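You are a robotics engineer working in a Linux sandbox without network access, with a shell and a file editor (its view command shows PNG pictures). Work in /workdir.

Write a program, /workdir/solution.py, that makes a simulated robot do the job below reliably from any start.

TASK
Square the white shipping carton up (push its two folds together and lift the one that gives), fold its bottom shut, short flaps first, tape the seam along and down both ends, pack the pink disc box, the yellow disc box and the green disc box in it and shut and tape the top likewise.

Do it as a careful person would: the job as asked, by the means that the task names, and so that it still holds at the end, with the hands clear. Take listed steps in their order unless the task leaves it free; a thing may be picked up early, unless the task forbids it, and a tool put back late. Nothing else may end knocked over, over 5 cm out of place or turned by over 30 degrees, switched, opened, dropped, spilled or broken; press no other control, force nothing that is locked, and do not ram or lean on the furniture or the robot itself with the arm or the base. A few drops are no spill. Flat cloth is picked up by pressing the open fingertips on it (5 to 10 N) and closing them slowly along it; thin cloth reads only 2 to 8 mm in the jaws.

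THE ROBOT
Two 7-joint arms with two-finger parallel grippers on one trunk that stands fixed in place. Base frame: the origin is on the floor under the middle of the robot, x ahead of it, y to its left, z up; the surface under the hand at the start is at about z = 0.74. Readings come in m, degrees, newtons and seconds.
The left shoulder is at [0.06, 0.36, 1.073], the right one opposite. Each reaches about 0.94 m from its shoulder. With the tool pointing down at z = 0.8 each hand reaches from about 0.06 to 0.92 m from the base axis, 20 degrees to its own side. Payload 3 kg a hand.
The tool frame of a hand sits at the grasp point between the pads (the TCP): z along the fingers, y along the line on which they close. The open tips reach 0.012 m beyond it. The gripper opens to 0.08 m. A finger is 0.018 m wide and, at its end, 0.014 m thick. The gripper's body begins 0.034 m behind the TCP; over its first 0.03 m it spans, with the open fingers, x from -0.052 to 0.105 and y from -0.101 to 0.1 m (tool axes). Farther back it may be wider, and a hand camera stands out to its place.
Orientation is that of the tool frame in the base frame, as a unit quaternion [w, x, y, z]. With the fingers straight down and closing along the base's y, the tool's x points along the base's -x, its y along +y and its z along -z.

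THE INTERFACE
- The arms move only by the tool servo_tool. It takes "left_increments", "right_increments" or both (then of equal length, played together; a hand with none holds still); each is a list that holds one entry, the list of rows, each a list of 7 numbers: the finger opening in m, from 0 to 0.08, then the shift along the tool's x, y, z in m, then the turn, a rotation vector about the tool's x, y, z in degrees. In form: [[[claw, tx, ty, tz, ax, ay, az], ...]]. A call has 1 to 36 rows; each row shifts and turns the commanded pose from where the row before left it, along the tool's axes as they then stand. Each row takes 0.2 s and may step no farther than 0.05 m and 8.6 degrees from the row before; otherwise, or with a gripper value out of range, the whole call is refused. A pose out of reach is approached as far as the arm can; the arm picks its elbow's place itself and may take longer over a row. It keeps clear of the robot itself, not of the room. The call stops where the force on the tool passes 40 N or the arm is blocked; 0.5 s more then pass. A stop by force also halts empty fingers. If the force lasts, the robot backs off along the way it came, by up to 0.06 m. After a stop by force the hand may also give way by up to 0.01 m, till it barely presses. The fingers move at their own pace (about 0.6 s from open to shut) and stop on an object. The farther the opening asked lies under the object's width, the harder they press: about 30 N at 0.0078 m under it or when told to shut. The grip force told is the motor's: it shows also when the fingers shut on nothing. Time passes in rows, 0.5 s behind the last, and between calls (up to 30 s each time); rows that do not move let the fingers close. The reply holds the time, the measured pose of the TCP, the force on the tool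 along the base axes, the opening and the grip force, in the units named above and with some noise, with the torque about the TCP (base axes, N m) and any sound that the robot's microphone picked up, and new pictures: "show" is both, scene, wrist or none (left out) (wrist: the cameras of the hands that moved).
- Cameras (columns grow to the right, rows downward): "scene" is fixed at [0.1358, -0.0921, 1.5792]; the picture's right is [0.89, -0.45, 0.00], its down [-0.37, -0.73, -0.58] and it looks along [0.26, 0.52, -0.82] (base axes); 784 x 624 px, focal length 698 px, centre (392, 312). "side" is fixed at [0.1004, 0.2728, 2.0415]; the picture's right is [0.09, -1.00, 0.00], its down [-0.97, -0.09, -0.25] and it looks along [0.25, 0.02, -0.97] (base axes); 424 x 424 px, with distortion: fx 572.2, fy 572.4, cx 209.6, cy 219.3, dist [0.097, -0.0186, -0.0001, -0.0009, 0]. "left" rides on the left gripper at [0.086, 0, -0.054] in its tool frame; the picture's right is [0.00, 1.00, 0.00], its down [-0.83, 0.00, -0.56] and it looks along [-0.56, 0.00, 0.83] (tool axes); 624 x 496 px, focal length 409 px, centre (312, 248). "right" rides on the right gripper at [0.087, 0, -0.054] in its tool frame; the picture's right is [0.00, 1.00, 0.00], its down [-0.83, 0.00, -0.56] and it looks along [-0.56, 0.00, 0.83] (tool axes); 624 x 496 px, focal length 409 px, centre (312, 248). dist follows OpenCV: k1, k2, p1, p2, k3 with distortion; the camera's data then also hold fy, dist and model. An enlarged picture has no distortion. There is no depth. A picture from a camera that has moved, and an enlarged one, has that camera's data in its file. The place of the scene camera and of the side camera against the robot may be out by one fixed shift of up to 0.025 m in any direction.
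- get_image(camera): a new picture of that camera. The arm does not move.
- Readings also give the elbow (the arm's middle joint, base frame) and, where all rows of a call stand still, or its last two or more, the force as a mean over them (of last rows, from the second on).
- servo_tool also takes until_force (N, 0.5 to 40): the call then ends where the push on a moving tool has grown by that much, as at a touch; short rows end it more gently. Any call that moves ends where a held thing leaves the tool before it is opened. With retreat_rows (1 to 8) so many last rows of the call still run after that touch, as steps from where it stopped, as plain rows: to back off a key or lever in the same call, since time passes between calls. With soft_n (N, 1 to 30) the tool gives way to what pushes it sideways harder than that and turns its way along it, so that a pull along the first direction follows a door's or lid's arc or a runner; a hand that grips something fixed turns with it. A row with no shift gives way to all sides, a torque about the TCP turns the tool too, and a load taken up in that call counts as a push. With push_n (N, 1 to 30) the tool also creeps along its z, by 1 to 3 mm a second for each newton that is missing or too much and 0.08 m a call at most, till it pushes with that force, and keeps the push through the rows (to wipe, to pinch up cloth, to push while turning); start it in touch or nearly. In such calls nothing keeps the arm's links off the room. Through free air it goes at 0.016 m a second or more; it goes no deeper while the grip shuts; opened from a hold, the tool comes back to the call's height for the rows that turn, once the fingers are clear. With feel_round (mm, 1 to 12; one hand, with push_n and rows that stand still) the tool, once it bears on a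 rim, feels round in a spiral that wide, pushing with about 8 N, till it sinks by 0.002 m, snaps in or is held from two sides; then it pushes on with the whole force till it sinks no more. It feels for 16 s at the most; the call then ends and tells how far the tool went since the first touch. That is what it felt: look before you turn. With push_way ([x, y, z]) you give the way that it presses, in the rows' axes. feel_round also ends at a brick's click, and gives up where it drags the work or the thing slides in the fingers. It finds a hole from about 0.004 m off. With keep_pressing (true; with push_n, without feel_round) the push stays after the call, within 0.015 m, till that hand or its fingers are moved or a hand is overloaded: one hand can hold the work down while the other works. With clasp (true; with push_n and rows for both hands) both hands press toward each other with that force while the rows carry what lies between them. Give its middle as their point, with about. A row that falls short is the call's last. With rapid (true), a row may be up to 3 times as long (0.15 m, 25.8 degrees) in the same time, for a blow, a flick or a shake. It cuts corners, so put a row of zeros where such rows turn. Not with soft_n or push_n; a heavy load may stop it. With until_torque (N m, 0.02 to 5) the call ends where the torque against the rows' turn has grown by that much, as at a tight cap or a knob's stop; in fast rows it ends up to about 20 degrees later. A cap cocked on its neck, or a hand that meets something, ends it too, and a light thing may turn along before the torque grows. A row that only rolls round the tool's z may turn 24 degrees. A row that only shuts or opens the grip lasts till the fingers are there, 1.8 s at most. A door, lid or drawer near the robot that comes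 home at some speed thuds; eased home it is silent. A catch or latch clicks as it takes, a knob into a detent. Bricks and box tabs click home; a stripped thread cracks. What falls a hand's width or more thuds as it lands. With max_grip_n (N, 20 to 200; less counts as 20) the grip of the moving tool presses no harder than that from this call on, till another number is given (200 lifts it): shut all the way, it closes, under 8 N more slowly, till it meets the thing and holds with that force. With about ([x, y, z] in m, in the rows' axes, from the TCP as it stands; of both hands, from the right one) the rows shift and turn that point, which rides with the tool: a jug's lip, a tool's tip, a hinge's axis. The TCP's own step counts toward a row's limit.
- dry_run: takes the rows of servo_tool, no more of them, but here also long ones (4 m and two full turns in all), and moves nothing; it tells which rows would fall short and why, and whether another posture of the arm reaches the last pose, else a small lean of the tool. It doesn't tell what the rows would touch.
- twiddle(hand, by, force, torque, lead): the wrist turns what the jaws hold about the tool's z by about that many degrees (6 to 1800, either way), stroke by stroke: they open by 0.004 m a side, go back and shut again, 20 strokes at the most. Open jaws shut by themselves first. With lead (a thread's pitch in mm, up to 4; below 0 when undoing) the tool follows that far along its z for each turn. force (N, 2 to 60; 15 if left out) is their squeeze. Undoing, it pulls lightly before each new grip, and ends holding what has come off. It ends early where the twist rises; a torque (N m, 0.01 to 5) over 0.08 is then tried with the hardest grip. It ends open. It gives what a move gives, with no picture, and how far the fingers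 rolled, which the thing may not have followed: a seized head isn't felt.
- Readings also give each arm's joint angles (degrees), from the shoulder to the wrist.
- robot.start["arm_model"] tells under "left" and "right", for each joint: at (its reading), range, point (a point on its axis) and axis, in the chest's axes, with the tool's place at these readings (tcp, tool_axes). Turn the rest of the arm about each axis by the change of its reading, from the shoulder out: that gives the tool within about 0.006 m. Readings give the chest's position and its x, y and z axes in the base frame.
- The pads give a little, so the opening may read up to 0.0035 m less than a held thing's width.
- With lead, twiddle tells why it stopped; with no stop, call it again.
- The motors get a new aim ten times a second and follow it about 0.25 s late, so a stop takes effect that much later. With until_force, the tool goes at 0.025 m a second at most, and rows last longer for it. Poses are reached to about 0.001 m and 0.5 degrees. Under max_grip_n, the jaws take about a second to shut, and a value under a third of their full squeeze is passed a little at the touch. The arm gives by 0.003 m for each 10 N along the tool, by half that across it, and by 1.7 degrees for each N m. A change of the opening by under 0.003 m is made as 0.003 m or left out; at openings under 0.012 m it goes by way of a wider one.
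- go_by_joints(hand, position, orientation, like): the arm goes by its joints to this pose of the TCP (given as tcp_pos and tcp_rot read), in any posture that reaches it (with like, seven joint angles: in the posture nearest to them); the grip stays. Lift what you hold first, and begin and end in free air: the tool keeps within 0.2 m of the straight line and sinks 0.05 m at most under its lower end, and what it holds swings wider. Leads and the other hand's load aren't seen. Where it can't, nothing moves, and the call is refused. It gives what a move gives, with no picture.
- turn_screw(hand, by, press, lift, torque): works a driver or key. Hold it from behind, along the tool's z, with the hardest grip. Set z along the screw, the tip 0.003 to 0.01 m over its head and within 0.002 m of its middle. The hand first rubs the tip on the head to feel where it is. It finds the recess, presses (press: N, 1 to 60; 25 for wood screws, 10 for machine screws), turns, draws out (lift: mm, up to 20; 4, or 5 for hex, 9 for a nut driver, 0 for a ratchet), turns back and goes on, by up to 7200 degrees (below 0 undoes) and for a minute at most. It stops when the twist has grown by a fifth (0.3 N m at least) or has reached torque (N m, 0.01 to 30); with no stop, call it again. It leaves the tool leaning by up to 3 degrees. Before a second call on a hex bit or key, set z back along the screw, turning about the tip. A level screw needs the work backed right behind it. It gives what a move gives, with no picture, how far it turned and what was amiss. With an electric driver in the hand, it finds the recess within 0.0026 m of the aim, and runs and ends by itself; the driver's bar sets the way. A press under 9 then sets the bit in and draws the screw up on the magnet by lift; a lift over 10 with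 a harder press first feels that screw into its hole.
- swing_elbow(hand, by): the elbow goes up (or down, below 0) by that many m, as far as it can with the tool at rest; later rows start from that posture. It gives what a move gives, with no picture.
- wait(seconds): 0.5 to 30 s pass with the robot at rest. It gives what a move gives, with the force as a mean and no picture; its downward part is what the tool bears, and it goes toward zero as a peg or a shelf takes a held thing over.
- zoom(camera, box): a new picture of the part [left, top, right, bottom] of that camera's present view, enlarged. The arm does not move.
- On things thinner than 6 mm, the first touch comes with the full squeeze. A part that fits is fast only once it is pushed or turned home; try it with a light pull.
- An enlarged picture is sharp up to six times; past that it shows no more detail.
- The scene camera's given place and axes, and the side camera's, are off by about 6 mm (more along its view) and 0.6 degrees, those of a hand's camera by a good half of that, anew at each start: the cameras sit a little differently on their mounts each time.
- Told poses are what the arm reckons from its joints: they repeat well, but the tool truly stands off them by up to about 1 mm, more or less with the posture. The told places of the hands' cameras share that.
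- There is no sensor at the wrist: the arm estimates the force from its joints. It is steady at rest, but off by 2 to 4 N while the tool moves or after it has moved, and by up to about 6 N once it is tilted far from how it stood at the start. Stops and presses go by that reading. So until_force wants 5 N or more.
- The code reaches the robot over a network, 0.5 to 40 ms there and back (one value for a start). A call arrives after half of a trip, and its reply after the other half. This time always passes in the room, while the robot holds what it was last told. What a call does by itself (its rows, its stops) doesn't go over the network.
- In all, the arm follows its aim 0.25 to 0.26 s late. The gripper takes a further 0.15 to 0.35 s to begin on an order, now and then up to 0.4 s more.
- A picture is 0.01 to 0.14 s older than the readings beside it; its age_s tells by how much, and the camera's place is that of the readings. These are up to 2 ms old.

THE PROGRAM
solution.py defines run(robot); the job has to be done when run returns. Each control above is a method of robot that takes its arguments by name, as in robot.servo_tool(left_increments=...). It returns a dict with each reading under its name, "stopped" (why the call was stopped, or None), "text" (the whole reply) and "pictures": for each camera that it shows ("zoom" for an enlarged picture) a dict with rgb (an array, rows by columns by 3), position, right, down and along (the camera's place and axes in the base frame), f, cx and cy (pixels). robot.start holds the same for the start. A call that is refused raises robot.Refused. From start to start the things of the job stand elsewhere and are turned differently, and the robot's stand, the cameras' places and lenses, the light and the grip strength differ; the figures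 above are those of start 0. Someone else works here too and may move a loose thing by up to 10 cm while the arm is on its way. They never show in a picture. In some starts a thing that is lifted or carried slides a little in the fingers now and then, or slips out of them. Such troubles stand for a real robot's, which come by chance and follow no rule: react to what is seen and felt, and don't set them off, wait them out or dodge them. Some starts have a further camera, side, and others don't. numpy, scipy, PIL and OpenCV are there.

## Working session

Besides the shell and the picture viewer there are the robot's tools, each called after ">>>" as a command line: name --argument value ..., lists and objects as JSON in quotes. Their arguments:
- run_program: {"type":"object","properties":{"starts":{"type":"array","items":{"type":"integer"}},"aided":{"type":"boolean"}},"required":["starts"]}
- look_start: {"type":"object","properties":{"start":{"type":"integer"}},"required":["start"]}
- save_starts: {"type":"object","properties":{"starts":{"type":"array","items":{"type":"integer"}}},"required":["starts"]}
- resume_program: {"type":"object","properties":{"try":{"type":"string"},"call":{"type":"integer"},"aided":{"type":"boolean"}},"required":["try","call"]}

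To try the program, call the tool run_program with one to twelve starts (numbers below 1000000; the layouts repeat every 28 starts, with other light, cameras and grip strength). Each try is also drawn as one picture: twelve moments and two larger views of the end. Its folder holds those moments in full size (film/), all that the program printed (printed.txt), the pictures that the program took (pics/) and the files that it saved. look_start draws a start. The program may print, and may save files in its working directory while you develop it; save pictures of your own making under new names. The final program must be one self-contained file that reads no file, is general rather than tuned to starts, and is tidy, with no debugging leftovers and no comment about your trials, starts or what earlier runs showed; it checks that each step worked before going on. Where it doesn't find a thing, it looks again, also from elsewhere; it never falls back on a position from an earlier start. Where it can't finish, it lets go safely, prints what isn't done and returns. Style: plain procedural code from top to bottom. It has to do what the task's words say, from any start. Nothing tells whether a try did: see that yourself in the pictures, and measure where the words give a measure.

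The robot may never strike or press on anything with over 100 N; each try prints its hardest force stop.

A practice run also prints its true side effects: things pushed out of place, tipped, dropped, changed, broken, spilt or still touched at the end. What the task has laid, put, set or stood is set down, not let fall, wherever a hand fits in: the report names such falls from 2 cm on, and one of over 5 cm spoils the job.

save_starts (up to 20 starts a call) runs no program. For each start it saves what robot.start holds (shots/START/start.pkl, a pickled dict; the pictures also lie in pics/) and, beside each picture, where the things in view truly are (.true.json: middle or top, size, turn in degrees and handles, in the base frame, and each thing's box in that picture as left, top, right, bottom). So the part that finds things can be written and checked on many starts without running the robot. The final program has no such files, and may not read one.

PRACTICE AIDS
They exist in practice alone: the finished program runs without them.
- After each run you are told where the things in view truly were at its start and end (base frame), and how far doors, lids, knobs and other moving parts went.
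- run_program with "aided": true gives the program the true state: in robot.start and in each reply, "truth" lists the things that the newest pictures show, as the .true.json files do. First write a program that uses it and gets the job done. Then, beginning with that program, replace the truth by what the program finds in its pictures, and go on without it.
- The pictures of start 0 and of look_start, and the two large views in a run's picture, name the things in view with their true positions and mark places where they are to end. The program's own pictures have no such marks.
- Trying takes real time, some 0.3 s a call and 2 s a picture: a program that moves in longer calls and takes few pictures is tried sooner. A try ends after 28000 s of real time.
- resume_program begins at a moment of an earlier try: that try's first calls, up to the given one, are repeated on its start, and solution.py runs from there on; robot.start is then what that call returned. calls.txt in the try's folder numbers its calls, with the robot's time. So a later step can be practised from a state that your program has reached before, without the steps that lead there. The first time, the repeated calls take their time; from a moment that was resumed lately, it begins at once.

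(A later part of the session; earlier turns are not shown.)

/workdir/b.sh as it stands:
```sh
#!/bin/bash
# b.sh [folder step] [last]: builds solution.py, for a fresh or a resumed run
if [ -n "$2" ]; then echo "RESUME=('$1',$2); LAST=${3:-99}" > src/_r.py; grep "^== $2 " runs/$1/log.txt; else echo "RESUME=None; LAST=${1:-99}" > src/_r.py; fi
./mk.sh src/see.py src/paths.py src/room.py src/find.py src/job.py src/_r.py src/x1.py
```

```bash
cd /workdir && cut -c1-200 runs/109_start83/log.txt; ./b.sh 106_start84 8 9
```

```text
== 6 tape the bottom t=369 call=100 g=12 cpu=0
  see tapegun 756,19,191 q0.91 
   shift gun 756,19,191 555,-236,161
  again tapegun 759,28,201 q0.73 err 7,3,1
  see tapegun 753,26,200 q0.56 
   shift gun 753,26,200 555,-236,140
  again tapegun 753,26,199 q0.79 err 1,1,-1
  see tapegun 588,-199,163 q0.67 
  again tapegun 584,-200,162 q0.49 err -2,0,-1
  again tapegun 585,-200,162 q0.69 err -1,0,-1
   gun: tcp in gun axes [-31.5 -17.1  34.2] tilt 1 yaw off -0.2 grip 22.1 told [-28.  -18.5  52. ]
[down] t=447.0 | R p=528,-196,774 e=0,0,0 F=1,0,-2 g=22.0
  see tapegun 558,-176,2 q0.61 err -1,1,0
   reach right rank 1.9 s -33,-7,50,118,8,78,12 -> -38,-3,56,123,6,70,13 
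   reach left rank 2.0 J 14,-22,19,136,8,64,34 -> 53,5,-38,141,70,44,-127 
  again stanslee 495,119,6,0,85,81,53,51 q0.73 err 1,2,1
  again tapegun 559,-176,1 q0.90 err 0,1,-1
   gun: tcp in gun axes [-32.6 -17.3  33.2] tilt 0 yaw off 0.1 grip 22.1 told [-28.  -18.5  52. ]
     !! t=582.6 heard: snap
    119,40:1 119,40:1 118,40:1 116,40:2 114,40:3 113,40:4 111,40:4R 111,25:4R 111,8:5g21 110,8:5g21R 94,16:-6 94,14:-2R 78,12:1R 55,12:2R 30,12:2R 0,12:2R 30,12:1g21RR 60,11:3R 94,12:2RR 121,2:2 119,8
[down] t=608.2 | R p=529,-193,773 e=0,0,0 F=0,0,-3 g=22.0
  see stanslee 495,118,6,0,80,79,68,69 q0.46 err -1,1,0
     truth  fbf=90 rbf=90 bbf=90 rw=90 lbf=90 | C 488,189,860 yaw -174 tilt 90
     tape [1.0, 1.0]
     tape [0.87, 1.0]
     tape [1.0]
== 7 put the tape gun back t=627 call=217 g=26 cpu=12
FAILED lay the carton down
== 8 lay the carton down t=476 call=170 g=17 cpu=91
```

>>> resume_program --try "106_start84" --call 170 --aided true

```text
start 84: the program ran to its end; ended at 571 s after 42 calls; force stops 0; side effects: none; picture: runs/110_start84/film.png
truly, at the start (base frame, m): white shipping carton middle [0.442, 0.258, 0.741], turned -80.0 degrees; disc box middle [0.413, 0.495, 0.778], turned -157.0 degrees; white shipping carton inside top [0.398, 0.25, 0.813], turned -80.0 degrees; disc box middle [0.524, 0.452, 0.778], turned 118.0 degrees; disc box middle [0.592, 0.553, 0.778], turned 82.0 degrees; red tape gun middle [0.47, -0.082, 0.769], turned -4.0 degrees; white shipping carton right top flap middle [0.552, 0.105, 0.744], turned to -0.0 degrees (shut 90.0, open 0.0); white shipping carton back top flap middle [0.55, 0.135, 0.75], turned to 0.0 degrees (shut 90.0, open 0.0); white shipping carton right wall middle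 [0.471, 0.09, 0.744], turned to 2.0 degrees (shut 90.0, open 0.0); white shipping carton back wall middle [0.466, 0.12, 0.75], turned to 178.0 degrees (shut 90.0, open 0.0); leaflet middle [0.724, 0.256, 0.873], turned -87.0 degrees; white shipping carton left bottom flap middle [0.356, 0.274, 0.747], turned to 0.0 degrees (shut 90.0, open 0.0); white shipping carton left wall middle [0.437, 0.288, 0.747], turned to 2.0 degrees (shut 90.0, open 0.0); white shipping carton front bottom flap middle [0.358, 0.243, 0.741], turned to 0.0 degrees (shut 90.0, open 0.0); white shipping carton left top flap middle [0.517, 0.302, 0.747], turned to 0.0 degrees (shut 90.0, open 0.0); white shipping carton right bottom flap middle [0.39, 0.077, 0.744], turned to -0.0 degrees (shut 90.0, open 0.0)
truly, at the end (base frame, m): white shipping carton middle [0.435, 0.239, 0.791], turned 6.0 degrees; disc box middle [0.413, 0.495, 0.778], turned -157.0 degrees; white shipping carton inside top [0.443, 0.168, 0.747], turned 6.0 degrees; disc box middle [0.524, 0.452, 0.778], turned 118.0 degrees; disc box middle [0.592, 0.553, 0.778], turned 82.0 degrees; white shipping carton front top flap middle [0.435, 0.238, 0.877], turned to 0.9 degrees (shut 90.0, open 0.0); white shipping carton back top flap middle [0.451, 0.096, 0.877], turned to -0.1 degrees (shut 90.0, open 0.0); white shipping carton left top flap middle [0.343, 0.157, 0.873], turned to 1.3 degrees (shut 90.0, open 0.0); white shipping carton right top flap middle [0.543, 0.178, 0.873], turned to 0.9 degrees (shut 90.0, open 0.0); white shipping carton back wall middle [0.451, 0.096, 0.792], turned to 90.2 degrees (shut 90.0, open 0.0)
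truly, parts that move: white shipping carton right top flap turns from 90 (shut) to 0 (open) degrees: -0 at the start, -0 to 1.1 on the way, 0.9 at the end; white shipping carton back top flap turns from 90 (shut) to 0 (open) degrees: 0 at the start, -1.9 to 2.4 on the way, -0.1 at the end; white shipping carton right wall turns from 90 (shut) to 0 (open) degrees: 2 at the start, 2 to 131.3 on the way, 89.8 at the end; white shipping carton back wall turns from 90 (shut) to 0 (open) degrees: 178 at the start, 48.7 to 178 on the way, 90.2 at the end; white shipping carton left bottom flap turns from 90 (shut) to 0 (open) degrees: 0 at the start, 0 to 106.5 on the way, 89.9 at the end; white shipping carton left wall turns from 90 (shut) to 0 (open) degrees: 2 at the start, 2 to 131.3 on the way, 89.8 at the end; white shipping carton front bottom flap turns from 90 (shut) to 0 (open) degrees: 0 at the start, -1.5 to 90.3 on the way, 90.2 at the end; white shipping carton left top flap turns from 90 (shut) to 0 (open) degrees: 0 at the start, 0 to 1.3 on the way, 1.3 at the end
```

```bash
cd /workdir && cut -c1-200 runs/110_start84/log.txt
```

```text
== 8 lay the carton down t=476 call=170 g=17 cpu=0
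   steep 65
  see lyincart 443,166,6,-1,-3,5,1,1 q0.59 err -2,0,0
     truth  rw=90 rbf=90 bbf=90 fbf=90 | C 437,237,843 yaw -84 tilt 90
== 9 stand it upright t=527 call=188 g=18 cpu=5
  again lyincart 443,166,6,-1,0,4,1,2 q0.55 err -2,0,0
   stand right 25
  see stancart 442,169,6,0,0,1,2,-1 q0.60 err -1,2,0
     truth  | C 435,239,791 yaw 6 tilt 90
FAILED spread the long top flaps
```

```bash
cd /workdir && ./b.sh
```

```text
(no output)
```

>>> run_program --starts '[89,90,91,92,93,94,95,96,97,98,99,100]' --aided true

```text
start 89: the program ran to its end; ended at 1112 s after 441 calls; force stops 0; side effects: none; picture: runs/111_start89/film.png
truly, at the start (base frame, m): white shipping carton middle [0.45, 0.295, 0.741], turned -58.0 degrees; disc box middle [0.44, 0.49, 0.778], turned -171.0 degrees; white shipping carton inside top [0.412, 0.272, 0.813], turned -58.0 degrees; disc box middle [0.562, 0.467, 0.778], turned -57.0 degrees; disc box middle [0.529, 0.583, 0.778], turned -122.0 degrees; red tape gun middle [0.615, -0.109, 0.769], turned 6.0 degrees; white shipping carton right wall middle [0.54, 0.151, 0.744], turned to 2.0 degrees (shut 90.0, open 0.0); white shipping carton right top flap middle [0.61, 0.194, 0.744], turned to -0.0 degrees (shut 90.0, open 0.0); white shipping carton back wall middle [0.524, 0.176, 0.75], turned to 178.0 degrees (shut 90.0, open 0.0); white shipping carton right bottom flap middle [0.47, 0.107, 0.744], turned to -0.0 degrees (shut 90.0, open 0.0); white shipping carton back top flap middle [0.597, 0.221, 0.75], turned to 0.0 degrees (shut 90.0, open 0.0); white shipping carton back bottom flap middle [0.452, 0.131, 0.75], turned to 0.0 degrees (shut 90.0, open 0.0); white shipping carton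 left wall middle [0.434, 0.321, 0.747], turned to 2.0 degrees (shut 90.0, open 0.0); white shipping carton left top flap middle [0.504, 0.364, 0.747], turned to 0.0 degrees (shut 90.0, open 0.0); white shipping carton left bottom flap middle [0.365, 0.277, 0.747], turned to 0.0 degrees (shut 90.0, open 0.0); white shipping carton front top flap middle [0.523, 0.34, 0.741], turned to 0.0 degrees (shut 90.0, open 0.0)
truly, at the end (base frame, m): white shipping carton middle [0.512, 0.19, 0.791], turned 1.0 degrees; disc box middle [0.564, 0.147, 0.784], turned 1.0 degrees; white shipping carton inside top [0.513, 0.118, 0.747], turned 1.0 degrees; disc box middle [0.56, 0.091, 0.784], turned 1.0 degrees; disc box middle [0.465, 0.145, 0.784], turned 1.0 degrees; white shipping carton back top flap middle [0.514, 0.082, 0.841], turned to 90.1 degrees (shut 90.0, open 0.0); white shipping carton left top flap middle [0.447, 0.117, 0.838], turned to 90.0 degrees (shut 90.0, open 0.0); white shipping carton front top flap middle [0.512, 0.154, 0.841], turned to 90.3 degrees (shut 90.0, open 0.0); white shipping carton right top flap middle [0.579, 0.119, 0.838], turned to 90.0 degrees (shut 90.0, open 0.0); white shipping carton back wall middle [0.515, 0.046, 0.791], turned to 90.3 degrees (shut 90.0, open 0.0); white shipping carton left wall middle [0.412, 0.116, 0.791], turned to 89.7 degrees (shut 90.0, open 0.0)
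truly, parts that move: white shipping carton right wall turns from 90 (shut) to 0 (open) degrees: 2 at the start, 2 to 131.2 on the way, 89.7 at the end; white shipping carton right top flap turns from 90 (shut) to 0 (open) degrees: -0 at the start, -0 to 101.8 on the way, 90 at the end; white shipping carton back wall turns from 90 (shut) to 0 (open) degrees: 178 at the start, 48.8 to 178 on the way, 90.3 at the end; white shipping carton right bottom flap turns from 90 (shut) to 0 (open) degrees: -0 at the start, -0 to 106.4 on the way, 89.7 at the end; white shipping carton back top flap turns from 90 (shut) to 0 (open) degrees: 0 at the start, -107.1 to 90.3 on the way, 90.1 at the end; white shipping carton back bottom flap turns from 90 (shut) to 0 (open) degrees: 0 at the start, -1.8 to 90.3 on the way, 90 at the end; white shipping carton left wall turns from 90 (shut) to 0 (open) degrees: 2 at the start, 2 to 131.2 on the way, 89.7 at the end; white shipping carton left top flap turns from 90 (shut) to 0 (open) degrees: 0 at the start, 0 to 98.9 on the way, 90 at the end

start 90: the program ran to its end; ended at 1120 s after 441 calls; force stops 0; side effects: none; picture: runs/111_start90/film.png
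truly, at the start (base frame, m): white shipping carton middle [0.515, 0.25, 0.741], turned -8.0 degrees; disc box middle [0.685, 0.446, 0.778], turned -130.0 degrees; white shipping carton inside top [0.509, 0.206, 0.813], turned -8.0 degrees; disc box middle [0.575, 0.428, 0.778], turned -130.0 degrees; disc box middle [0.475, 0.501, 0.778], turned -166.0 degrees; red tape gun middle [0.626, -0.116, 0.769], turned 23.0 degrees; white shipping carton back bottom flap middle [0.641, 0.146, 0.75], turned to 0.0 degrees (shut 90.0, open 0.0); white shipping carton right bottom flap middle [0.672, 0.145, 0.744], turned to -0.0 degrees (shut 90.0, open 0.0); white shipping carton back wall middle [0.653, 0.23, 0.75], turned to 178.0 degrees (shut 90.0, open 0.0); white shipping carton front bottom flap middle [0.503, 0.166, 0.741], turned to 0.0 degrees (shut 90.0, open 0.0); white shipping carton left bottom flap middle [0.473, 0.174, 0.747], turned to 0.0 degrees (shut 90.0, open 0.0); white shipping carton left top flap middle [0.497, 0.336, 0.747], turned to 0.0 degrees (shut 90.0, open 0.0); leaflet middle [0.858, 0.281, 0.873], turned -96.0 degrees; white shipping carton front top flap middle [0.527, 0.335, 0.742], turned to 0.0 degrees (shut 90.0, open 0.0); white shipping carton left wall middle [0.485, 0.255, 0.747], turned to 2.0 degrees (shut 90.0, open 0.0); white shipping carton back top flap middle [0.666, 0.315, 0.75], turned to 0.0 degrees (shut 90.0, open 0.0)
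truly, at the end (base frame, m): white shipping carton middle [0.515, 0.183, 0.791], turned 2.0 degrees; disc box middle [0.57, 0.139, 0.784], turned 2.0 degrees; white shipping carton inside top [0.518, 0.112, 0.747], turned 2.0 degrees; disc box middle [0.572, 0.086, 0.784], turned 2.0 degrees; disc box middle [0.471, 0.134, 0.784], turned 3.0 degrees; white shipping carton back top flap middle [0.526, 0.076, 0.841], turned to 90.1 degrees (shut 90.0, open 0.0); white shipping carton left top flap middle [0.455, 0.111, 0.838], turned to 90.0 degrees (shut 90.0, open 0.0); white shipping carton front top flap middle [0.517, 0.148, 0.841], turned to 90.3 degrees (shut 90.0, open 0.0); white shipping carton right top flap middle [0.587, 0.113, 0.838], turned to 90.0 degrees (shut 90.0, open 0.0); white shipping carton back wall middle [0.528, 0.041, 0.791], turned to 92.7 degrees (shut 90.0, open 0.0); white shipping carton left wall middle [0.42, 0.107, 0.791], turned to 87.3 degrees (shut 90.0, open 0.0)
truly, parts that move: white shipping carton back bottom flap turns from 90 (shut) to 0 (open) degrees: 0 at the start, -1.6 to 90.3 on the way, 90 at the end; white shipping carton right bottom flap turns from 90 (shut) to 0 (open) degrees: -0 at the start, -0 to 108.1 on the way, 89.7 at the end; white shipping carton back wall turns from 90 (shut) to 0 (open) degrees: 178 at the start, 59.4 to 178 on the way, 92.7 at the end; white shipping carton front bottom flap turns from 90 (shut) to 0 (open) degrees: 0 at the start, -0.8 to 90.3 on the way, 90 at the end; white shipping carton left bottom flap turns from 90 (shut) to 0 (open) degrees: 0 at the start, 0 to 105.7 on the way, 89.7 at the end; white shipping carton left top flap turns from 90 (shut) to 0 (open)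 degrees: 0 at the start, 0 to 97.9 on the way, 90 at the end; white shipping carton front top flap turns from 90 (shut) to 0 (open) degrees: 0 at the start, -107.8 to 90.3 on the way, 90.3 at the end; white shipping carton left wall turns from 90 (shut) to 0 (open) degrees: 2 at the start, 2 to 120.6 on the way, 87.3 at the end

start 91: the program ran to its end; ended at 1082 s after 430 calls; force stops 0; side effects: none; picture: runs/111_start91/film.png
truly, at the start (base frame, m): white shipping carton middle [0.516, 0.202, 0.741], turned -111.0 degrees; disc box middle [0.455, 0.417, 0.778], turned -142.0 degrees; white shipping carton inside top [0.475, 0.218, 0.813], turned -111.0 degrees; disc box middle [0.604, 0.479, 0.778], turned 47.0 degrees; disc box middle [0.446, 0.505, 0.778], turned 14.0 degrees; white shipping carton back bottom flap middle [0.386, 0.103, 0.75], turned to 0.0 degrees (shut 90.0, open 0.0); white shipping carton back wall middle [0.466, 0.072, 0.75], turned to 178.0 degrees (shut 90.0, open 0.0); white shipping carton right bottom flap middle [0.379, 0.073, 0.744], turned to -0.0 degrees (shut 90.0, open 0.0); white shipping carton right wall middle [0.455, 0.044, 0.744], turned to 2.0 degrees (shut 90.0, open 0.0); white shipping carton back top flap middle [0.546, 0.041, 0.75], turned to 0.0 degrees (shut 90.0, open 0.0); white shipping carton right top flap middle [0.532, 0.014, 0.744], turned to -0.0 degrees (shut 90.0, open 0.0); white shipping carton front bottom flap middle [0.437, 0.233, 0.741], turned to 0.0 degrees (shut 90.0, open 0.0); white shipping carton left bottom flap middle [0.451, 0.26, 0.747], turned to 0.0 degrees (shut 90.0, open 0.0); white shipping carton left wall middle [0.527, 0.23, 0.747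], turned to 2.0 degrees (shut 90.0, open 0.0); white shipping carton front top flap middle [0.596, 0.172, 0.741], turned to 0.0 degrees (shut 90.0, open 0.0); white shipping carton left top flap middle [0.604, 0.201, 0.747], turned to 0.0 degrees (shut 90.0, open 0.0)
truly, at the end (base frame, m): white shipping carton middle [0.496, 0.145, 0.791], turned -2.0 degrees; disc box middle [0.541, 0.101, 0.784], turned -1.0 degrees; white shipping carton inside top [0.494, 0.073, 0.747], turned -2.0 degrees; disc box middle [0.54, 0.044, 0.784], turned -2.0 degrees; disc box middle [0.446, 0.101, 0.784], turned -1.0 degrees; white shipping carton back top flap middle [0.493, 0.037, 0.841], turned to 90.1 degrees (shut 90.0, open 0.0); white shipping carton front top flap middle [0.495, 0.109, 0.841], turned to 90.3 degrees (shut 90.0, open 0.0); white shipping carton left top flap middle [0.428, 0.075, 0.838], turned to 90.0 degrees (shut 90.0, open 0.0); white shipping carton right top flap middle [0.56, 0.071, 0.838], turned to 90.0 degrees (shut 90.0, open 0.0); white shipping carton back wall middle [0.492, 0.002, 0.791], turned to 90.3 degrees (shut 90.0, open 0.0)
truly, parts that move: white shipping carton back bottom flap turns from 90 (shut) to 0 (open) degrees: 0 at the start, -1.7 to 90.3 on the way, 90 at the end; white shipping carton back wall turns from 90 (shut) to 0 (open) degrees: 178 at the start, 48.3 to 178 on the way, 90.3 at the end; white shipping carton right bottom flap turns from 90 (shut) to 0 (open) degrees: -0 at the start, -0 to 108.2 on the way, 89.7 at the end; white shipping carton right wall turns from 90 (shut) to 0 (open) degrees: 2 at the start, 2 to 131.7 on the way, 89.7 at the end; white shipping carton back top flap turns from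 90 (shut) to 0 (open) degrees: 0 at the start, -107.7 to 90.4 on the way, 90.1 at the end; white shipping carton right top flap turns from 90 (shut) to 0 (open) degrees: -0 at the start, -0 to 101.9 on the way, 90 at the end; white shipping carton front bottom flap turns from 90 (shut) to 0 (open) degrees: 0 at the start, -1.5 to 90.3 on the way, 90 at the end; white shipping carton left bottom flap turns from 90 (shut) to 0 (open) degrees: 0 at the start, 0 to 110.2 on the way, 89.7 at the end

start 92: the program ran to its end; ended at 1011 s after 430 calls; force stops 0; side effects: none; picture: runs/111_start92/film.png
truly, at the start (base frame, m): white shipping carton middle [0.673, -0.295, 0.741], turned -132.0 degrees; disc box middle [0.757, -0.081, 0.778], turned 158.0 degrees; white shipping carton inside top [0.64, -0.265, 0.813], turned -132.0 degrees; disc box middle [0.874, -0.2, 0.778], turned 93.0 degrees; disc box middle [0.912, -0.094, 0.778], turned -53.0 degrees; white shipping carton right bottom flap middle [0.499, -0.366, 0.744], turned to -0.0 degrees (shut 90.0, open 0.0); white shipping carton back bottom flap middle [0.516, -0.342, 0.75], turned to 0.0 degrees (shut 90.0, open 0.0); white shipping carton right wall middle [0.559, -0.421, 0.744], turned to 2.0 degrees (shut 90.0, open 0.0); white shipping carton back wall middle [0.58, -0.399, 0.75], turned to 178.0 degrees (shut 90.0, open 0.0); white shipping carton right top flap middle [0.62, -0.476, 0.744], turned to -0.0 degrees (shut 90.0, open 0.0); white shipping carton back top flap middle [0.643, -0.456, 0.75], turned to 0.0 degrees (shut 90.0, open 0.0); red tape gun middle [0.492, -0.641, 0.769], turned -49.0 degrees; white shipping carton front bottom flap middle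 [0.61, -0.238, 0.741], turned to 0.0 degrees (shut 90.0, open 0.0); white shipping carton left bottom flap middle [0.633, -0.218, 0.747], turned to 0.0 degrees (shut 90.0, open 0.0); white shipping carton left wall middle [0.694, -0.273, 0.747], turned to 2.0 degrees (shut 90.0, open 0.0); white shipping carton front top flap middle [0.737, -0.353, 0.741], turned to 0.0 degrees (shut 90.0, open 0.0)
truly, at the end (base frame, m): white shipping carton middle [0.638, -0.198, 0.791], turned -12.0 degrees; disc box middle [0.68, -0.25, 0.784], turned -12.0 degrees; white shipping carton inside top [0.624, -0.268, 0.747], turned -12.0 degrees; disc box middle [0.667, -0.304, 0.784], turned -12.0 degrees; disc box middle [0.912, -0.094, 0.778], turned -53.0 degrees; white shipping carton front top flap middle [0.645, -0.168, 0.859], turned to -59.6 degrees (shut 90.0, open 0.0); white shipping carton left top flap middle [0.528, -0.248, 0.873], turned to 0.6 degrees (shut 90.0, open 0.0); white shipping carton back top flap middle [0.61, -0.369, 0.859], turned to -59.7 degrees (shut 90.0, open 0.0); white shipping carton right top flap middle [0.726, -0.289, 0.873], turned to 0.9 degrees (shut 90.0, open 0.0); white shipping carton back wall middle [0.616, -0.339, 0.792], turned to 92.8 degrees (shut 90.0, open 0.0)
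truly, parts that move: white shipping carton right bottom flap turns from 90 (shut) to 0 (open) degrees: -0 at the start, -0 to 109.1 on the way, 89.7 at the end; white shipping carton back bottom flap turns from 90 (shut) to 0 (open) degrees: 0 at the start, -2 to 90.3 on the way, 89.9 at the end; white shipping carton right wall turns from 90 (shut) to 0 (open) degrees: 2 at the start, 2 to 130.7 on the way, 87.2 at the end; white shipping carton back wall turns from 90 (shut) to 0 (open) degrees: 178 at the start, 49.3 to 178 on the way, 92.8 at the end; white shipping carton right top flap turns from 90 (shut) to 0 (open) degrees: -0 at the start, -0 to 1.2 on the way, 0.9 at the end; white shipping carton back top flap turns from 90 (shut) to 0 (open) degrees: 0 at the start, -109 to 2.5 on the way, -59.7 at the end; white shipping carton front bottom flap turns from 90 (shut) to 0 (open) degrees: 0 at the start, -1.5 to 90.3 on the way, 90 at the end; white shipping carton left bottom flap turns from 90 (shut) to 0 (open) degrees: 0 at the start, 0 to 105.7 on the way, 89.7 at the end

start 93: the program ran to its end; ended at 1159 s after 469 calls; force stops 0; side effects: none; picture: runs/111_start93/film.png
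truly, at the start (base frame, m): disc box middle [0.487, 0.357, 0.778], turned 166.0 degrees; white shipping carton inside top [0.646, 0.227, 0.813], turned -149.0 degrees; disc box middle [0.608, 0.516, 0.778], turned -154.0 degrees; disc box middle [0.692, 0.418, 0.778], turned 119.0 degrees; red tape gun middle [0.611, -0.092, 0.769], turned 2.0 degrees; white shipping carton back top flap middle [0.594, 0.044, 0.75], turned to 0.0 degrees (shut 90.0, open 0.0); white shipping carton right top flap middle [0.566, 0.031, 0.744], turned to -0.0 degrees (shut 90.0, open 0.0); white shipping carton back wall middle [0.549, 0.117, 0.75], turned to 178.0 degrees (shut 90.0, open 0.0); white shipping carton right wall middle [0.524, 0.101, 0.744], turned to 2.0 degrees (shut 90.0, open 0.0); white shipping carton front top flap middle [0.713, 0.116, 0.741], turned to 0.0 degrees (shut 90.0, open 0.0); white shipping carton left top flap middle [0.737, 0.135, 0.747], turned to 0.0 degrees (shut 90.0, open 0.0); white shipping carton left wall middle [0.695, 0.205, 0.747], turned to 2.0 degrees (shut 90.0, open 0.0); white shipping carton back bottom flap middle [0.505, 0.189, 0.75], turned to 0.0 degrees (shut 90.0, open 0.0); white shipping carton right bottom flap middle [0.481, 0.171, 0.744], turned to -0.0 degrees (shut 90.0, open 0.0); white shipping carton front bottom flap middle [0.624, 0.262, 0.741], turned to 0.0 degrees (shut 90.0, open 0.0); white shipping carton left bottom flap middle [0.652, 0.275, 0.747], turned to 0.0 degrees (shut 90.0, open 0.0)
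truly, at the end (base frame, m): white shipping carton middle [0.524, 0.201, 0.791], turned 0.0 degrees; disc box middle [0.573, 0.154, 0.784], turned 180.0 degrees; white shipping carton inside top [0.524, 0.129, 0.747], turned 0.0 degrees; disc box middle [0.57, 0.103, 0.784], turned -180.0 degrees; disc box middle [0.48, 0.155, 0.784], turned -1.0 degrees; white shipping carton back top flap middle [0.524, 0.093, 0.841], turned to 90.1 degrees (shut 90.0, open 0.0); white shipping carton left top flap middle [0.458, 0.129, 0.838], turned to 90.0 degrees (shut 90.0, open 0.0); white shipping carton front top flap middle [0.524, 0.165, 0.841], turned to 90.3 degrees (shut 90.0, open 0.0); white shipping carton back wall middle [0.524, 0.057, 0.791], turned to 90.3 degrees (shut 90.0, open 0.0); white shipping carton right top flap middle [0.59, 0.129, 0.838], turned to 90.0 degrees (shut 90.0, open 0.0)
truly, parts that move: white shipping carton back top flap turns from 90 (shut) to 0 (open) degrees: 0 at the start, -106.6 to 90.3 on the way, 90.1 at the end; white shipping carton right top flap turns from 90 (shut) to 0 (open) degrees: -0 at the start, -0 to 101.8 on the way, 90 at the end; white shipping carton back wall turns from 90 (shut) to 0 (open) degrees: 178 at the start, 49.1 to 178 on the way, 90.3 at the end; white shipping carton right wall turns from 90 (shut) to 0 (open) degrees: 2 at the start, 2 to 130.9 on the way, 89.7 at the end; white shipping carton front top flap turns from 90 (shut) to 0 (open) degrees: 0 at the start, -109.3 to 90.3 on the way, 90.3 at the end; white shipping carton left top flap turns from 90 (shut) to 0 (open) degrees: 0 at the start, 0 to 100.4 on the way, 90 at the end; white shipping carton left wall turns from 90 (shut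) to 0 (open) degrees: 2 at the start, 2 to 130.9 on the way, 89.7 at the end; white shipping carton back bottom flap turns from 90 (shut) to 0 (open) degrees: 0 at the start, -1.8 to 90.3 on the way, 90 at the end

start 94: the program ran to its end; ended at 873 s after 416 calls; force stops 0; side effects: yellow disc box on the floor; picture: runs/111_start94/film.png
truly, at the start (base frame, m): white shipping carton middle [0.728, 0.163, 0.741], turned -108.0 degrees; disc box middle [0.528, 0.45, 0.778], turned -24.0 degrees; white shipping carton inside top [0.686, 0.177, 0.813], turned -108.0 degrees; disc box middle [0.52, 0.248, 0.778], turned -56.0 degrees; disc box middle [0.635, 0.448, 0.778], turned -62.0 degrees; white shipping carton back bottom flap middle [0.605, 0.056, 0.75], turned to 0.0 degrees (shut 90.0, open 0.0); white shipping carton right bottom flap middle [0.599, 0.026, 0.744], turned to -0.0 degrees (shut 90.0, open 0.0); red tape gun middle [0.616, -0.161, 0.769], turned 17.0 degrees; white shipping carton back wall middle [0.686, 0.03, 0.75], turned to 178.0 degrees (shut 90.0, open 0.0); white shipping carton right wall middle [0.677, 0.001, 0.744], turned to 2.0 degrees (shut 90.0, open 0.0); white shipping carton right top flap middle [0.755, -0.023, 0.744], turned to -0.0 degrees (shut 90.0, open 0.0); white shipping carton back top flap middle [0.768, 0.004, 0.75], turned to 0.0 degrees (shut 90.0, open 0.0); white shipping carton front bottom flap middle [0.647, 0.189, 0.741], turned to 0.0 degrees (shut 90.0, open 0.0); white shipping carton left bottom flap middle [0.659, 0.217, 0.747], turned to 0.0 degrees (shut 90.0, open 0.0); white shipping carton left wall middle [0.738, 0.192, 0.747], turned to 2.0 degrees (shut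 90.0, open 0.0); white shipping carton front top flap middle [0.81, 0.138, 0.741], turned to 0.0 degrees (shut 90.0, open 0.0)
truly, at the end (base frame, m): white shipping carton middle [0.589, 0.171, 0.791], turned 0.0 degrees; disc box middle [0.637, 0.128, 0.784], turned 0.0 degrees; white shipping carton inside top [0.589, 0.099, 0.747], turned 0.0 degrees; disc box middle [0.272, 0.221, 0.016], turned -106.0 degrees; disc box middle [0.635, 0.448, 0.778], turned -62.0 degrees; white shipping carton front top flap middle [0.589, 0.201, 0.861], turned to -57.2 degrees (shut 90.0, open 0.0); white shipping carton back top flap middle [0.589, -0.003, 0.86], turned to -58.4 degrees (shut 90.0, open 0.0); white shipping carton left top flap middle [0.488, 0.099, 0.873], turned to 1.3 degrees (shut 90.0, open 0.0); white shipping carton right top flap middle [0.69, 0.099, 0.873], turned to 1.1 degrees (shut 90.0, open 0.0); white shipping carton back wall middle [0.589, 0.027, 0.791], turned to 90.2 degrees (shut 90.0, open 0.0)
truly, parts that move: white shipping carton back bottom flap turns from 90 (shut) to 0 (open) degrees: 0 at the start, -1.5 to 90.4 on the way, 90 at the end; white shipping carton right bottom flap turns from 90 (shut) to 0 (open) degrees: -0 at the start, -0 to 108.5 on the way, 89.8 at the end; white shipping carton back wall turns from 90 (shut) to 0 (open) degrees: 178 at the start, 49.3 to 178 on the way, 90.2 at the end; white shipping carton right wall turns from 90 (shut) to 0 (open) degrees: 2 at the start, 2 to 130.7 on the way, 89.8 at the end; white shipping carton right top flap turns from 90 (shut) to 0 (open) degrees: -0 at the start, -0 to 1.4 on the way, 1.1 at the end; white shipping carton back top flap turns from 90 (shut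) to 0 (open) degrees: 0 at the start, -107.6 to 2.6 on the way, -58.4 at the end; white shipping carton front bottom flap turns from 90 (shut) to 0 (open) degrees: 0 at the start, -1.5 to 90.3 on the way, 90.1 at the end; white shipping carton left bottom flap turns from 90 (shut) to 0 (open) degrees: 0 at the start, 0 to 104.8 on the way, 89.8 at the end

start 95: the program ran to its end; ended at 293 s after 139 calls; force stops 5, the hardest at 54 N; side effects: none; picture: runs/111_start95/film.png
truly, at the start (base frame, m): disc box middle [0.403, 0.439, 0.778], turned 133.0 degrees; white shipping carton inside top [0.593, 0.224, 0.813], turned -129.0 degrees; disc box middle [0.47, 0.312, 0.778], turned 47.0 degrees; disc box middle [0.679, 0.365, 0.778], turned 43.0 degrees; white shipping carton back top flap middle [0.607, 0.033, 0.75], turned to 0.0 degrees (shut 90.0, open 0.0); white shipping carton right top flap middle [0.586, 0.012, 0.744], turned to -0.0 degrees (shut 90.0, open 0.0); white shipping carton back wall middle [0.54, 0.087, 0.75], turned to 178.0 degrees (shut 90.0, open 0.0); white shipping carton right wall middle [0.521, 0.063, 0.744], turned to 2.0 degrees (shut 90.0, open 0.0); red tape gun middle [0.523, -0.144, 0.769], turned 17.0 degrees; white shipping carton back bottom flap middle [0.473, 0.14, 0.75], turned to 0.0 degrees (shut 90.0, open 0.0); white shipping carton right bottom flap middle [0.457, 0.114, 0.744], turned to -0.0 degrees (shut 90.0, open 0.0); white shipping carton front top flap middle [0.694, 0.143, 0.741], turned to 0.0 degrees (shut 90.0, open 0.0); white shipping carton left top flap middle [0.71, 0.168, 0.747], turned to 0.0 degrees (shut 90.0, open 0.0); white shipping carton left wall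 middle [0.646, 0.22, 0.747], turned to 2.0 degrees (shut 90.0, open 0.0); white shipping carton front bottom flap middle [0.561, 0.249, 0.741], turned to 0.0 degrees (shut 90.0, open 0.0); white shipping carton left bottom flap middle [0.582, 0.271, 0.747], turned to 0.0 degrees (shut 90.0, open 0.0)
truly, at the end (base frame, m): disc box middle [0.403, 0.439, 0.778], turned 133.0 degrees; white shipping carton inside top [0.604, 0.305, 0.813], turned -91.0 degrees; disc box middle [0.47, 0.312, 0.778], turned 47.0 degrees; disc box middle [0.69, 0.427, 0.778], turned 9.0 degrees
truly, parts that move: white shipping carton back top flap turns from 90 (shut) to 0 (open) degrees: 0 at the start, 0 to 0 on the way, 0 at the end; white shipping carton right top flap turns from 90 (shut) to 0 (open) degrees: -0 at the start, -0 to -0 on the way, -0 at the end; white shipping carton back wall turns from 90 (shut) to 0 (open) degrees: 178 at the start, 178 to 178 on the way, 178 at the end; white shipping carton right wall turns from 90 (shut) to 0 (open) degrees: 2 at the start, 2 to 2 on the way, 2 at the end; white shipping carton back bottom flap turns from 90 (shut) to 0 (open) degrees: 0 at the start, 0 to 0 on the way, 0 at the end; white shipping carton right bottom flap turns from 90 (shut) to 0 (open) degrees: -0 at the start, -0 to -0 on the way, -0 at the end; white shipping carton front top flap turns from 90 (shut) to 0 (open) degrees: 0 at the start, 0 to 0.1 on the way, 0.1 at the end; white shipping carton left top flap turns from 90 (shut) to 0 (open) degrees: 0 at the start, 0 to 0 on the way, 0 at the end

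start 96: the program ran to its end; ended at 1077 s after 435 calls; force stops 0; side effects: none; picture: runs/111_start96/film.png
truly, at the start (base frame, m): white shipping carton middle [0.705, 0.19, 0.741], turned -87.0 degrees; disc box middle [0.534, 0.45, 0.778], turned 178.0 degrees; white shipping carton inside top [0.66, 0.188, 0.813], turned -87.0 degrees; disc box middle [0.732, 0.378, 0.778], turned -105.0 degrees; disc box middle [0.643, 0.363, 0.778], turned -45.0 degrees; red tape gun middle [0.63, -0.136, 0.769], turned 5.0 degrees; white shipping carton back bottom flap middle [0.628, 0.046, 0.75], turned to 0.0 degrees (shut 90.0, open 0.0); white shipping carton back wall middle [0.713, 0.051, 0.75], turned to 178.0 degrees (shut 90.0, open 0.0); white shipping carton right wall middle [0.715, 0.02, 0.744], turned to 2.0 degrees (shut 90.0, open 0.0); white shipping carton right top flap middle [0.797, 0.026, 0.744], turned to -0.0 degrees (shut 90.0, open 0.0); white shipping carton back top flap middle [0.798, 0.056, 0.75], turned to 0.0 degrees (shut 90.0, open 0.0); white shipping carton front bottom flap middle [0.62, 0.185, 0.741], turned to 0.0 degrees (shut 90.0, open 0.0); white shipping carton left bottom flap middle [0.621, 0.216, 0.747], turned to 0.0 degrees (shut 90.0, open 0.0); white shipping carton left wall middle [0.703, 0.22, 0.747], turned to 2.0 degrees (shut 90.0, open 0.0); leaflet middle [0.974, 0.069, 0.873], turned -89.0 degrees; white shipping carton front top flap middle [0.79, 0.195, 0.741], turned to 0.0 degrees (shut 90.0, open 0.0)
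truly, at the end (base frame, m): white shipping carton middle [0.555, 0.158, 0.791], turned 0.0 degrees; disc box middle [0.598, 0.112, 0.784], turned 178.0 degrees; white shipping carton inside top [0.555, 0.087, 0.747], turned 0.0 degrees; disc box middle [0.597, 0.056, 0.784], turned -1.0 degrees; disc box middle [0.512, 0.113, 0.784], turned 179.0 degrees; white shipping carton back top flap middle [0.556, 0.05, 0.841], turned to 90.1 degrees (shut 90.0, open 0.0); white shipping carton left top flap middle [0.489, 0.086, 0.838], turned to 90.0 degrees (shut 90.0, open 0.0); white shipping carton front top flap middle [0.555, 0.123, 0.841], turned to 90.3 degrees (shut 90.0, open 0.0); white shipping carton back wall middle [0.556, 0.015, 0.791], turned to 90.2 degrees (shut 90.0, open 0.0); white shipping carton right top flap middle [0.622, 0.087, 0.838], turned to 90.0 degrees (shut 90.0, open 0.0); white shipping carton left wall middle [0.454, 0.086, 0.791], turned to 89.8 degrees (shut 90.0, open 0.0)
truly, parts that move: white shipping carton back bottom flap turns from 90 (shut) to 0 (open) degrees: 0 at the start, -1.7 to 90.4 on the way, 90 at the end; white shipping carton back wall turns from 90 (shut) to 0 (open) degrees: 178 at the start, 48.5 to 178 on the way, 90.2 at the end; white shipping carton right wall turns from 90 (shut) to 0 (open) degrees: 2 at the start, 2 to 131.5 on the way, 89.8 at the end; white shipping carton right top flap turns from 90 (shut) to 0 (open) degrees: -0 at the start, -0 to 101.8 on the way, 90 at the end; white shipping carton back top flap turns from 90 (shut) to 0 (open) degrees: 0 at the start, -107.3 to 90.3 on the way, 90.1 at the end; white shipping carton front bottom flap turns from 90 (shut) to 0 (open) degrees: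 0 at the start, -1.5 to 90.3 on the way, 90 at the end; white shipping carton left bottom flap turns from 90 (shut) to 0 (open) degrees: 0 at the start, 0 to 109.4 on the way, 89.7 at the end; white shipping carton left wall turns from 90 (shut) to 0 (open) degrees: 2 at the start, 2 to 131.5 on the way, 89.8 at the end

start 97: the program ran to its end; ended at 1307 s after 533 calls; force stops 0; side effects: none; picture: runs/111_start97/film.png
truly, at the start (base frame, m): white shipping carton middle [0.517, 0.187, 0.741], turned -95.0 degrees; disc box middle [0.562, 0.36, 0.778], turned 152.0 degrees; white shipping carton inside top [0.472, 0.19, 0.813], turned -95.0 degrees; disc box middle [0.51, 0.474, 0.778], turned 35.0 degrees; disc box middle [0.72, 0.268, 0.778], turned -90.0 degrees; white shipping carton back wall middle [0.505, 0.047, 0.75], turned to 178.0 degrees (shut 90.0, open 0.0); white shipping carton back top flap middle [0.59, 0.04, 0.75], turned to 0.0 degrees (shut 90.0, open 0.0); white shipping carton right wall middle [0.502, 0.017, 0.744], turned to 2.0 degrees (shut 90.0, open 0.0); white shipping carton back bottom flap middle [0.42, 0.054, 0.75], turned to 0.0 degrees (shut 90.0, open 0.0); white shipping carton right top flap middle [0.584, 0.01, 0.744], turned to -0.0 degrees (shut 90.0, open 0.0); white shipping carton left wall middle [0.519, 0.217, 0.747], turned to 2.0 degrees (shut 90.0, open 0.0); white shipping carton front top flap middle [0.602, 0.179, 0.741], turned to 0.0 degrees (shut 90.0, open 0.0); white shipping carton left top flap middle [0.601, 0.21, 0.747], turned to 0.0 degrees (shut 90.0, open 0.0); white shipping carton front bottom flap middle [0.432, 0.194, 0.741], turned to 0.0 degrees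 (shut 90.0, open 0.0); white shipping carton left bottom flap middle [0.438, 0.224, 0.747], turned to 0.0 degrees (shut 90.0, open 0.0); red tape gun middle [0.566, -0.215, 0.769], turned -8.0 degrees
truly, at the end (base frame, m): white shipping carton middle [0.521, 0.152, 0.791], turned 4.0 degrees; white shipping carton inside top [0.526, 0.081, 0.747], turned 4.0 degrees; disc box middle [0.478, 0.104, 0.784], turned -177.0 degrees; white shipping carton front top flap middle [0.524, 0.117, 0.841], turned to 90.3 degrees (shut 90.0, open 0.0); white shipping carton left top flap middle [0.46, 0.077, 0.838], turned to 90.0 degrees (shut 90.0, open 0.0); white shipping carton back top flap middle [0.529, 0.045, 0.841], turned to 90.1 degrees (shut 90.0, open 0.0); white shipping carton right top flap middle [0.592, 0.086, 0.838], turned to 90.0 degrees (shut 90.0, open 0.0); white shipping carton back wall middle [0.532, 0.01, 0.791], turned to 90.3 degrees (shut 90.0, open 0.0)
truly, parts that move: white shipping carton back wall turns from 90 (shut) to 0 (open) degrees: 178 at the start, 49.1 to 178 on the way, 90.3 at the end; white shipping carton back top flap turns from 90 (shut) to 0 (open) degrees: 0 at the start, -107.6 to 90.4 on the way, 90.1 at the end; white shipping carton right wall turns from 90 (shut) to 0 (open) degrees: 2 at the start, 2 to 130.9 on the way, 89.7 at the end; white shipping carton back bottom flap turns from 90 (shut) to 0 (open) degrees: 0 at the start, -1.8 to 90.4 on the way, 90 at the end; white shipping carton right top flap turns from 90 (shut) to 0 (open) degrees: -0 at the start, -0 to 101.8 on the way, 90 at the end; white shipping carton left wall turns from 90 (shut) to 0 (open) degrees: 2 at the start, 2 to 130.9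 on the way, 89.7 at the end; white shipping carton front top flap turns from 90 (shut) to 0 (open) degrees: 0 at the start, -106.5 to 90.3 on the way, 90.3 at the end; white shipping carton left top flap turns from 90 (shut) to 0 (open) degrees: 0 at the start, 0 to 100.4 on the way, 90 at the end

start 98: the program ran to its end; ended at 1125 s after 443 calls; force stops 0; side effects: none; picture: runs/111_start98/film.png
truly, at the start (base frame, m): white shipping carton middle [0.554, 0.197, 0.741], turned -64.0 degrees; disc box middle [0.476, 0.435, 0.778], turned -168.0 degrees; white shipping carton inside top [0.514, 0.177, 0.813], turned -64.0 degrees; disc box middle [0.597, 0.514, 0.778], turned -165.0 degrees; disc box middle [0.699, 0.489, 0.778], turned 118.0 degrees; white shipping carton back bottom flap middle [0.539, 0.034, 0.75], turned to 0.0 degrees (shut 90.0, open 0.0); white shipping carton front bottom flap middle [0.477, 0.159, 0.741], turned to 0.0 degrees (shut 90.0, open 0.0); white shipping carton right bottom flap middle [0.555, 0.008, 0.744], turned to -0.0 degrees (shut 90.0, open 0.0); white shipping carton left bottom flap middle [0.467, 0.188, 0.747], turned to 0.0 degrees (shut 90.0, open 0.0); white shipping carton back wall middle [0.616, 0.072, 0.75], turned to 178.0 degrees (shut 90.0, open 0.0); white shipping carton right wall middle [0.629, 0.044, 0.744], turned to 2.0 degrees (shut 90.0, open 0.0); white shipping carton left wall middle [0.541, 0.224, 0.747], turned to 2.0 degrees (shut 90.0, open 0.0); red tape gun middle [0.615, -0.102, 0.769], turned -2.0 degrees; white shipping carton back top flap middle [0.692, 0.109, 0.75], turned to 0.0 degrees (shut 90.0, open 0.0); white shipping carton right top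 flap middle [0.702, 0.081, 0.744], turned to -0.0 degrees (shut 90.0, open 0.0); white shipping carton left top flap middle [0.614, 0.26, 0.747], turned to 0.0 degrees (shut 90.0, open 0.0)
truly, at the end (base frame, m): white shipping carton middle [0.562, 0.184, 0.791], turned -4.0 degrees; disc box middle [0.605, 0.135, 0.784], turned -5.0 degrees; white shipping carton inside top [0.557, 0.112, 0.747], turned -4.0 degrees; disc box middle [0.512, 0.142, 0.784], turned 175.0 degrees; white shipping carton left top flap middle [0.491, 0.117, 0.838], turned to 90.0 degrees (shut 90.0, open 0.0); white shipping carton back top flap middle [0.554, 0.076, 0.841], turned to 90.1 degrees (shut 90.0, open 0.0); white shipping carton front top flap middle [0.56, 0.148, 0.841], turned to 90.3 degrees (shut 90.0, open 0.0); white shipping carton back wall middle [0.552, 0.041, 0.791], turned to 90.2 degrees (shut 90.0, open 0.0); white shipping carton right top flap middle [0.623, 0.107, 0.838], turned to 90.0 degrees (shut 90.0, open 0.0); white shipping carton left wall middle [0.456, 0.12, 0.791], turned to 89.8 degrees (shut 90.0, open 0.0)
truly, parts that move: white shipping carton back bottom flap turns from 90 (shut) to 0 (open) degrees: 0 at the start, -1.8 to 90.4 on the way, 90 at the end; white shipping carton front bottom flap turns from 90 (shut) to 0 (open) degrees: 0 at the start, -1.5 to 90.3 on the way, 90 at the end; white shipping carton right bottom flap turns from 90 (shut) to 0 (open) degrees: -0 at the start, -0 to 107.1 on the way, 89.7 at the end; white shipping carton left bottom flap turns from 90 (shut) to 0 (open) degrees: 0 at the start, 0 to 109.7 on the way, 89.7 at the end; white shipping carton back wall turns from 90 (shut) to 0 (open)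 degrees: 178 at the start, 48.7 to 178 on the way, 90.2 at the end; white shipping carton right wall turns from 90 (shut) to 0 (open) degrees: 2 at the start, 2 to 131.3 on the way, 89.8 at the end; white shipping carton left wall turns from 90 (shut) to 0 (open) degrees: 2 at the start, 2 to 131.3 on the way, 89.8 at the end; white shipping carton back top flap turns from 90 (shut) to 0 (open) degrees: 0 at the start, -105.9 to 90.3 on the way, 90.1 at the end

start 99: the program ran to its end; ended at 1210 s after 544 calls; force stops 0; side effects: none; picture: runs/111_start99/film.png
truly, at the start (base frame, m): white shipping carton middle [0.616, 0.177, 0.741], turned -89.0 degrees; disc box middle [0.369, 0.404, 0.778], turned -144.0 degrees; white shipping carton inside top [0.571, 0.176, 0.813], turned -89.0 degrees; disc box middle [0.529, 0.37, 0.778], turned -178.0 degrees; disc box middle [0.673, 0.362, 0.778], turned 105.0 degrees; white shipping carton back bottom flap middle [0.533, 0.035, 0.75], turned to 0.0 degrees (shut 90.0, open 0.0); white shipping carton right bottom flap middle [0.537, 0.005, 0.744], turned to -0.0 degrees (shut 90.0, open 0.0); white shipping carton back wall middle [0.618, 0.037, 0.75], turned to 178.0 degrees (shut 90.0, open 0.0); white shipping carton right wall middle [0.619, 0.007, 0.744], turned to 2.0 degrees (shut 90.0, open 0.0); red tape gun middle [0.561, -0.201, 0.769], turned 11.0 degrees; white shipping carton right top flap middle [0.701, 0.008, 0.744], turned to -0.0 degrees (shut 90.0, open 0.0); white shipping carton back top flap middle [0.704, 0.039, 0.75], turned to 0.0 degrees (shut 90.0, open 0.0); white shipping carton front bottom flap middle [0.53, 0.175, 0.741], turned to 0.0 degrees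 (shut 90.0, open 0.0); white shipping carton left bottom flap middle [0.533, 0.205, 0.747], turned to 0.0 degrees (shut 90.0, open 0.0); white shipping carton left wall middle [0.615, 0.207, 0.747], turned to 2.0 degrees (shut 90.0, open 0.0); white shipping carton front top flap middle [0.701, 0.178, 0.741], turned to 0.0 degrees (shut 90.0, open 0.0)
truly, at the end (base frame, m): white shipping carton middle [0.525, 0.149, 0.791], turned 0.0 degrees; disc box middle [0.578, 0.104, 0.784], turned 0.0 degrees; white shipping carton inside top [0.525, 0.077, 0.747], turned 0.0 degrees; disc box middle [0.574, 0.049, 0.784], turned 180.0 degrees; disc box middle [0.48, 0.106, 0.784], turned -1.0 degrees; white shipping carton back top flap middle [0.531, 0.041, 0.841], turned to 90.1 degrees (shut 90.0, open 0.0); white shipping carton left top flap middle [0.462, 0.079, 0.838], turned to 90.0 degrees (shut 90.0, open 0.0); white shipping carton front top flap middle [0.525, 0.113, 0.841], turned to 90.3 degrees (shut 90.0, open 0.0); white shipping carton back wall middle [0.531, 0.006, 0.791], turned to 92.7 degrees (shut 90.0, open 0.0); white shipping carton right top flap middle [0.594, 0.076, 0.838], turned to 90.0 degrees (shut 90.0, open 0.0); white shipping carton left wall middle [0.426, 0.077, 0.791], turned to 87.3 degrees (shut 90.0, open 0.0)
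truly, parts that move: white shipping carton back bottom flap turns from 90 (shut) to 0 (open) degrees: 0 at the start, -1.6 to 90.3 on the way, 90 at the end; white shipping carton right bottom flap turns from 90 (shut) to 0 (open) degrees: -0 at the start, -0 to 121.2 on the way, 89.7 at the end; white shipping carton back wall turns from 90 (shut) to 0 (open) degrees: 178 at the start, 48.3 to 178 on the way, 92.7 at the end; white shipping carton right wall turns from 90 (shut) to 0 (open) degrees: 2 at the start, 2 to 131.7 on the way, 87.3 at the end; white shipping carton right top flap turns from 90 (shut) to 0 (open) degrees: -0 at the start, -0 to 100.6 on the way, 90 at the end; white shipping carton back top flap turns from 90 (shut) to 0 (open) degrees: 0 at the start, -105.5 to 90.3 on the way, 90.1 at the end; white shipping carton front bottom flap turns from 90 (shut) to 0 (open) degrees: 0 at the start, 0 to 90.3 on the way, 90 at the end; white shipping carton left bottom flap turns from 90 (shut) to 0 (open) degrees: 0 at the start, 0 to 101.5 on the way, 89.7 at the end

start 100: the program ran to its end; ended at 1498 s after 619 calls; force stops 1, the hardest at 40 N; side effects: none; picture: runs/111_start100/film.png
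truly, at the start (base frame, m): white shipping carton middle [0.614, 0.145, 0.741], turned -89.0 degrees; disc box middle [0.677, 0.457, 0.778], turned -19.0 degrees; white shipping carton inside top [0.569, 0.144, 0.813], turned -89.0 degrees; disc box middle [0.486, 0.396, 0.778], turned 99.0 degrees; disc box middle [0.634, 0.346, 0.778], turned 15.0 degrees; white shipping carton back wall middle [0.616, 0.005, 0.75], turned to 178.0 degrees (shut 90.0, open 0.0); white shipping carton back top flap middle [0.701, 0.006, 0.75], turned to 0.0 degrees (shut 90.0, open 0.0); white shipping carton right wall middle [0.616, -0.025, 0.744], turned to 2.0 degrees (shut 90.0, open 0.0); white shipping carton right top flap middle [0.698, -0.024, 0.744], turned to -0.0 degrees (shut 90.0, open 0.0); white shipping carton back bottom flap middle [0.53, 0.004, 0.75], turned to 0.0 degrees (shut 90.0, open 0.0); white shipping carton right bottom flap middle [0.534, -0.026, 0.744], turned to -0.0 degrees (shut 90.0, open 0.0); white shipping carton front top flap middle [0.699, 0.146, 0.741], turned to 0.0 degrees (shut 90.0, open 0.0); white shipping carton left wall middle [0.613, 0.175, 0.747], turned to 2.0 degrees (shut 90.0, open 0.0); white shipping carton left top flap middle [0.695, 0.176, 0.747], turned to 0.0 degrees (shut 90.0, open 0.0); red tape gun middle [0.745, -0.212, 0.769], turned 5.0 degrees; white shipping carton front bottom flap middle [0.528, 0.144, 0.741], turned to 0.0 degrees (shut 90.0, open 0.0)
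truly, at the end (base frame, m): white shipping carton middle [0.544, 0.165, 0.791], turned 0.0 degrees; disc box middle [0.594, 0.12, 0.784], turned -180.0 degrees; white shipping carton inside top [0.544, 0.093, 0.747], turned 0.0 degrees; disc box middle [0.594, 0.066, 0.784], turned 179.0 degrees; disc box middle [0.5, 0.121, 0.784], turned 1.0 degrees; white shipping carton back top flap middle [0.551, 0.057, 0.841], turned to 90.1 degrees (shut 90.0, open 0.0); white shipping carton left top flap middle [0.482, 0.094, 0.838], turned to 90.0 degrees (shut 90.0, open 0.0); white shipping carton front top flap middle [0.544, 0.129, 0.841], turned to 90.3 degrees (shut 90.0, open 0.0); white shipping carton right top flap middle [0.614, 0.092, 0.838], turned to 90.0 degrees (shut 90.0, open 0.0); white shipping carton back wall middle [0.551, 0.022, 0.791], turned to 92.7 degrees (shut 90.0, open 0.0); white shipping carton left wall middle [0.446, 0.092, 0.791], turned to 87.3 degrees (shut 90.0, open 0.0)
truly, parts that move: white shipping carton back wall turns from 90 (shut) to 0 (open) degrees: 178 at the start, 59.5 to 178 on the way, 92.7 at the end; white shipping carton back top flap turns from 90 (shut) to 0 (open) degrees: 0 at the start, -107.6 to 90.3 on the way, 90.1 at the end; white shipping carton right wall turns from 90 (shut) to 0 (open) degrees: 2 at the start, 2 to 120.5 on the way, 87.3 at the end; white shipping carton right top flap turns from 90 (shut) to 0 (open) degrees: -0 at the start, -0 to 101.8 on the way, 90 at the end; white shipping carton back bottom flap turns from 90 (shut) to 0 (open) degrees: 0 at the start, -1.7 to 90.3 on the way, 90 at the end; white shipping carton right bottom flap turns from 90 (shut) to 0 (open) degrees: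 -0 at the start, -0 to 103.8 on the way, 89.7 at the end; white shipping carton front top flap turns from 90 (shut) to 0 (open) degrees: 0 at the start, -108.2 to 90.3 on the way, 90.3 at the end; white shipping carton left wall turns from 90 (shut) to 0 (open) degrees: 2 at the start, 2 to 120.5 on the way, 87.3 at the end
```

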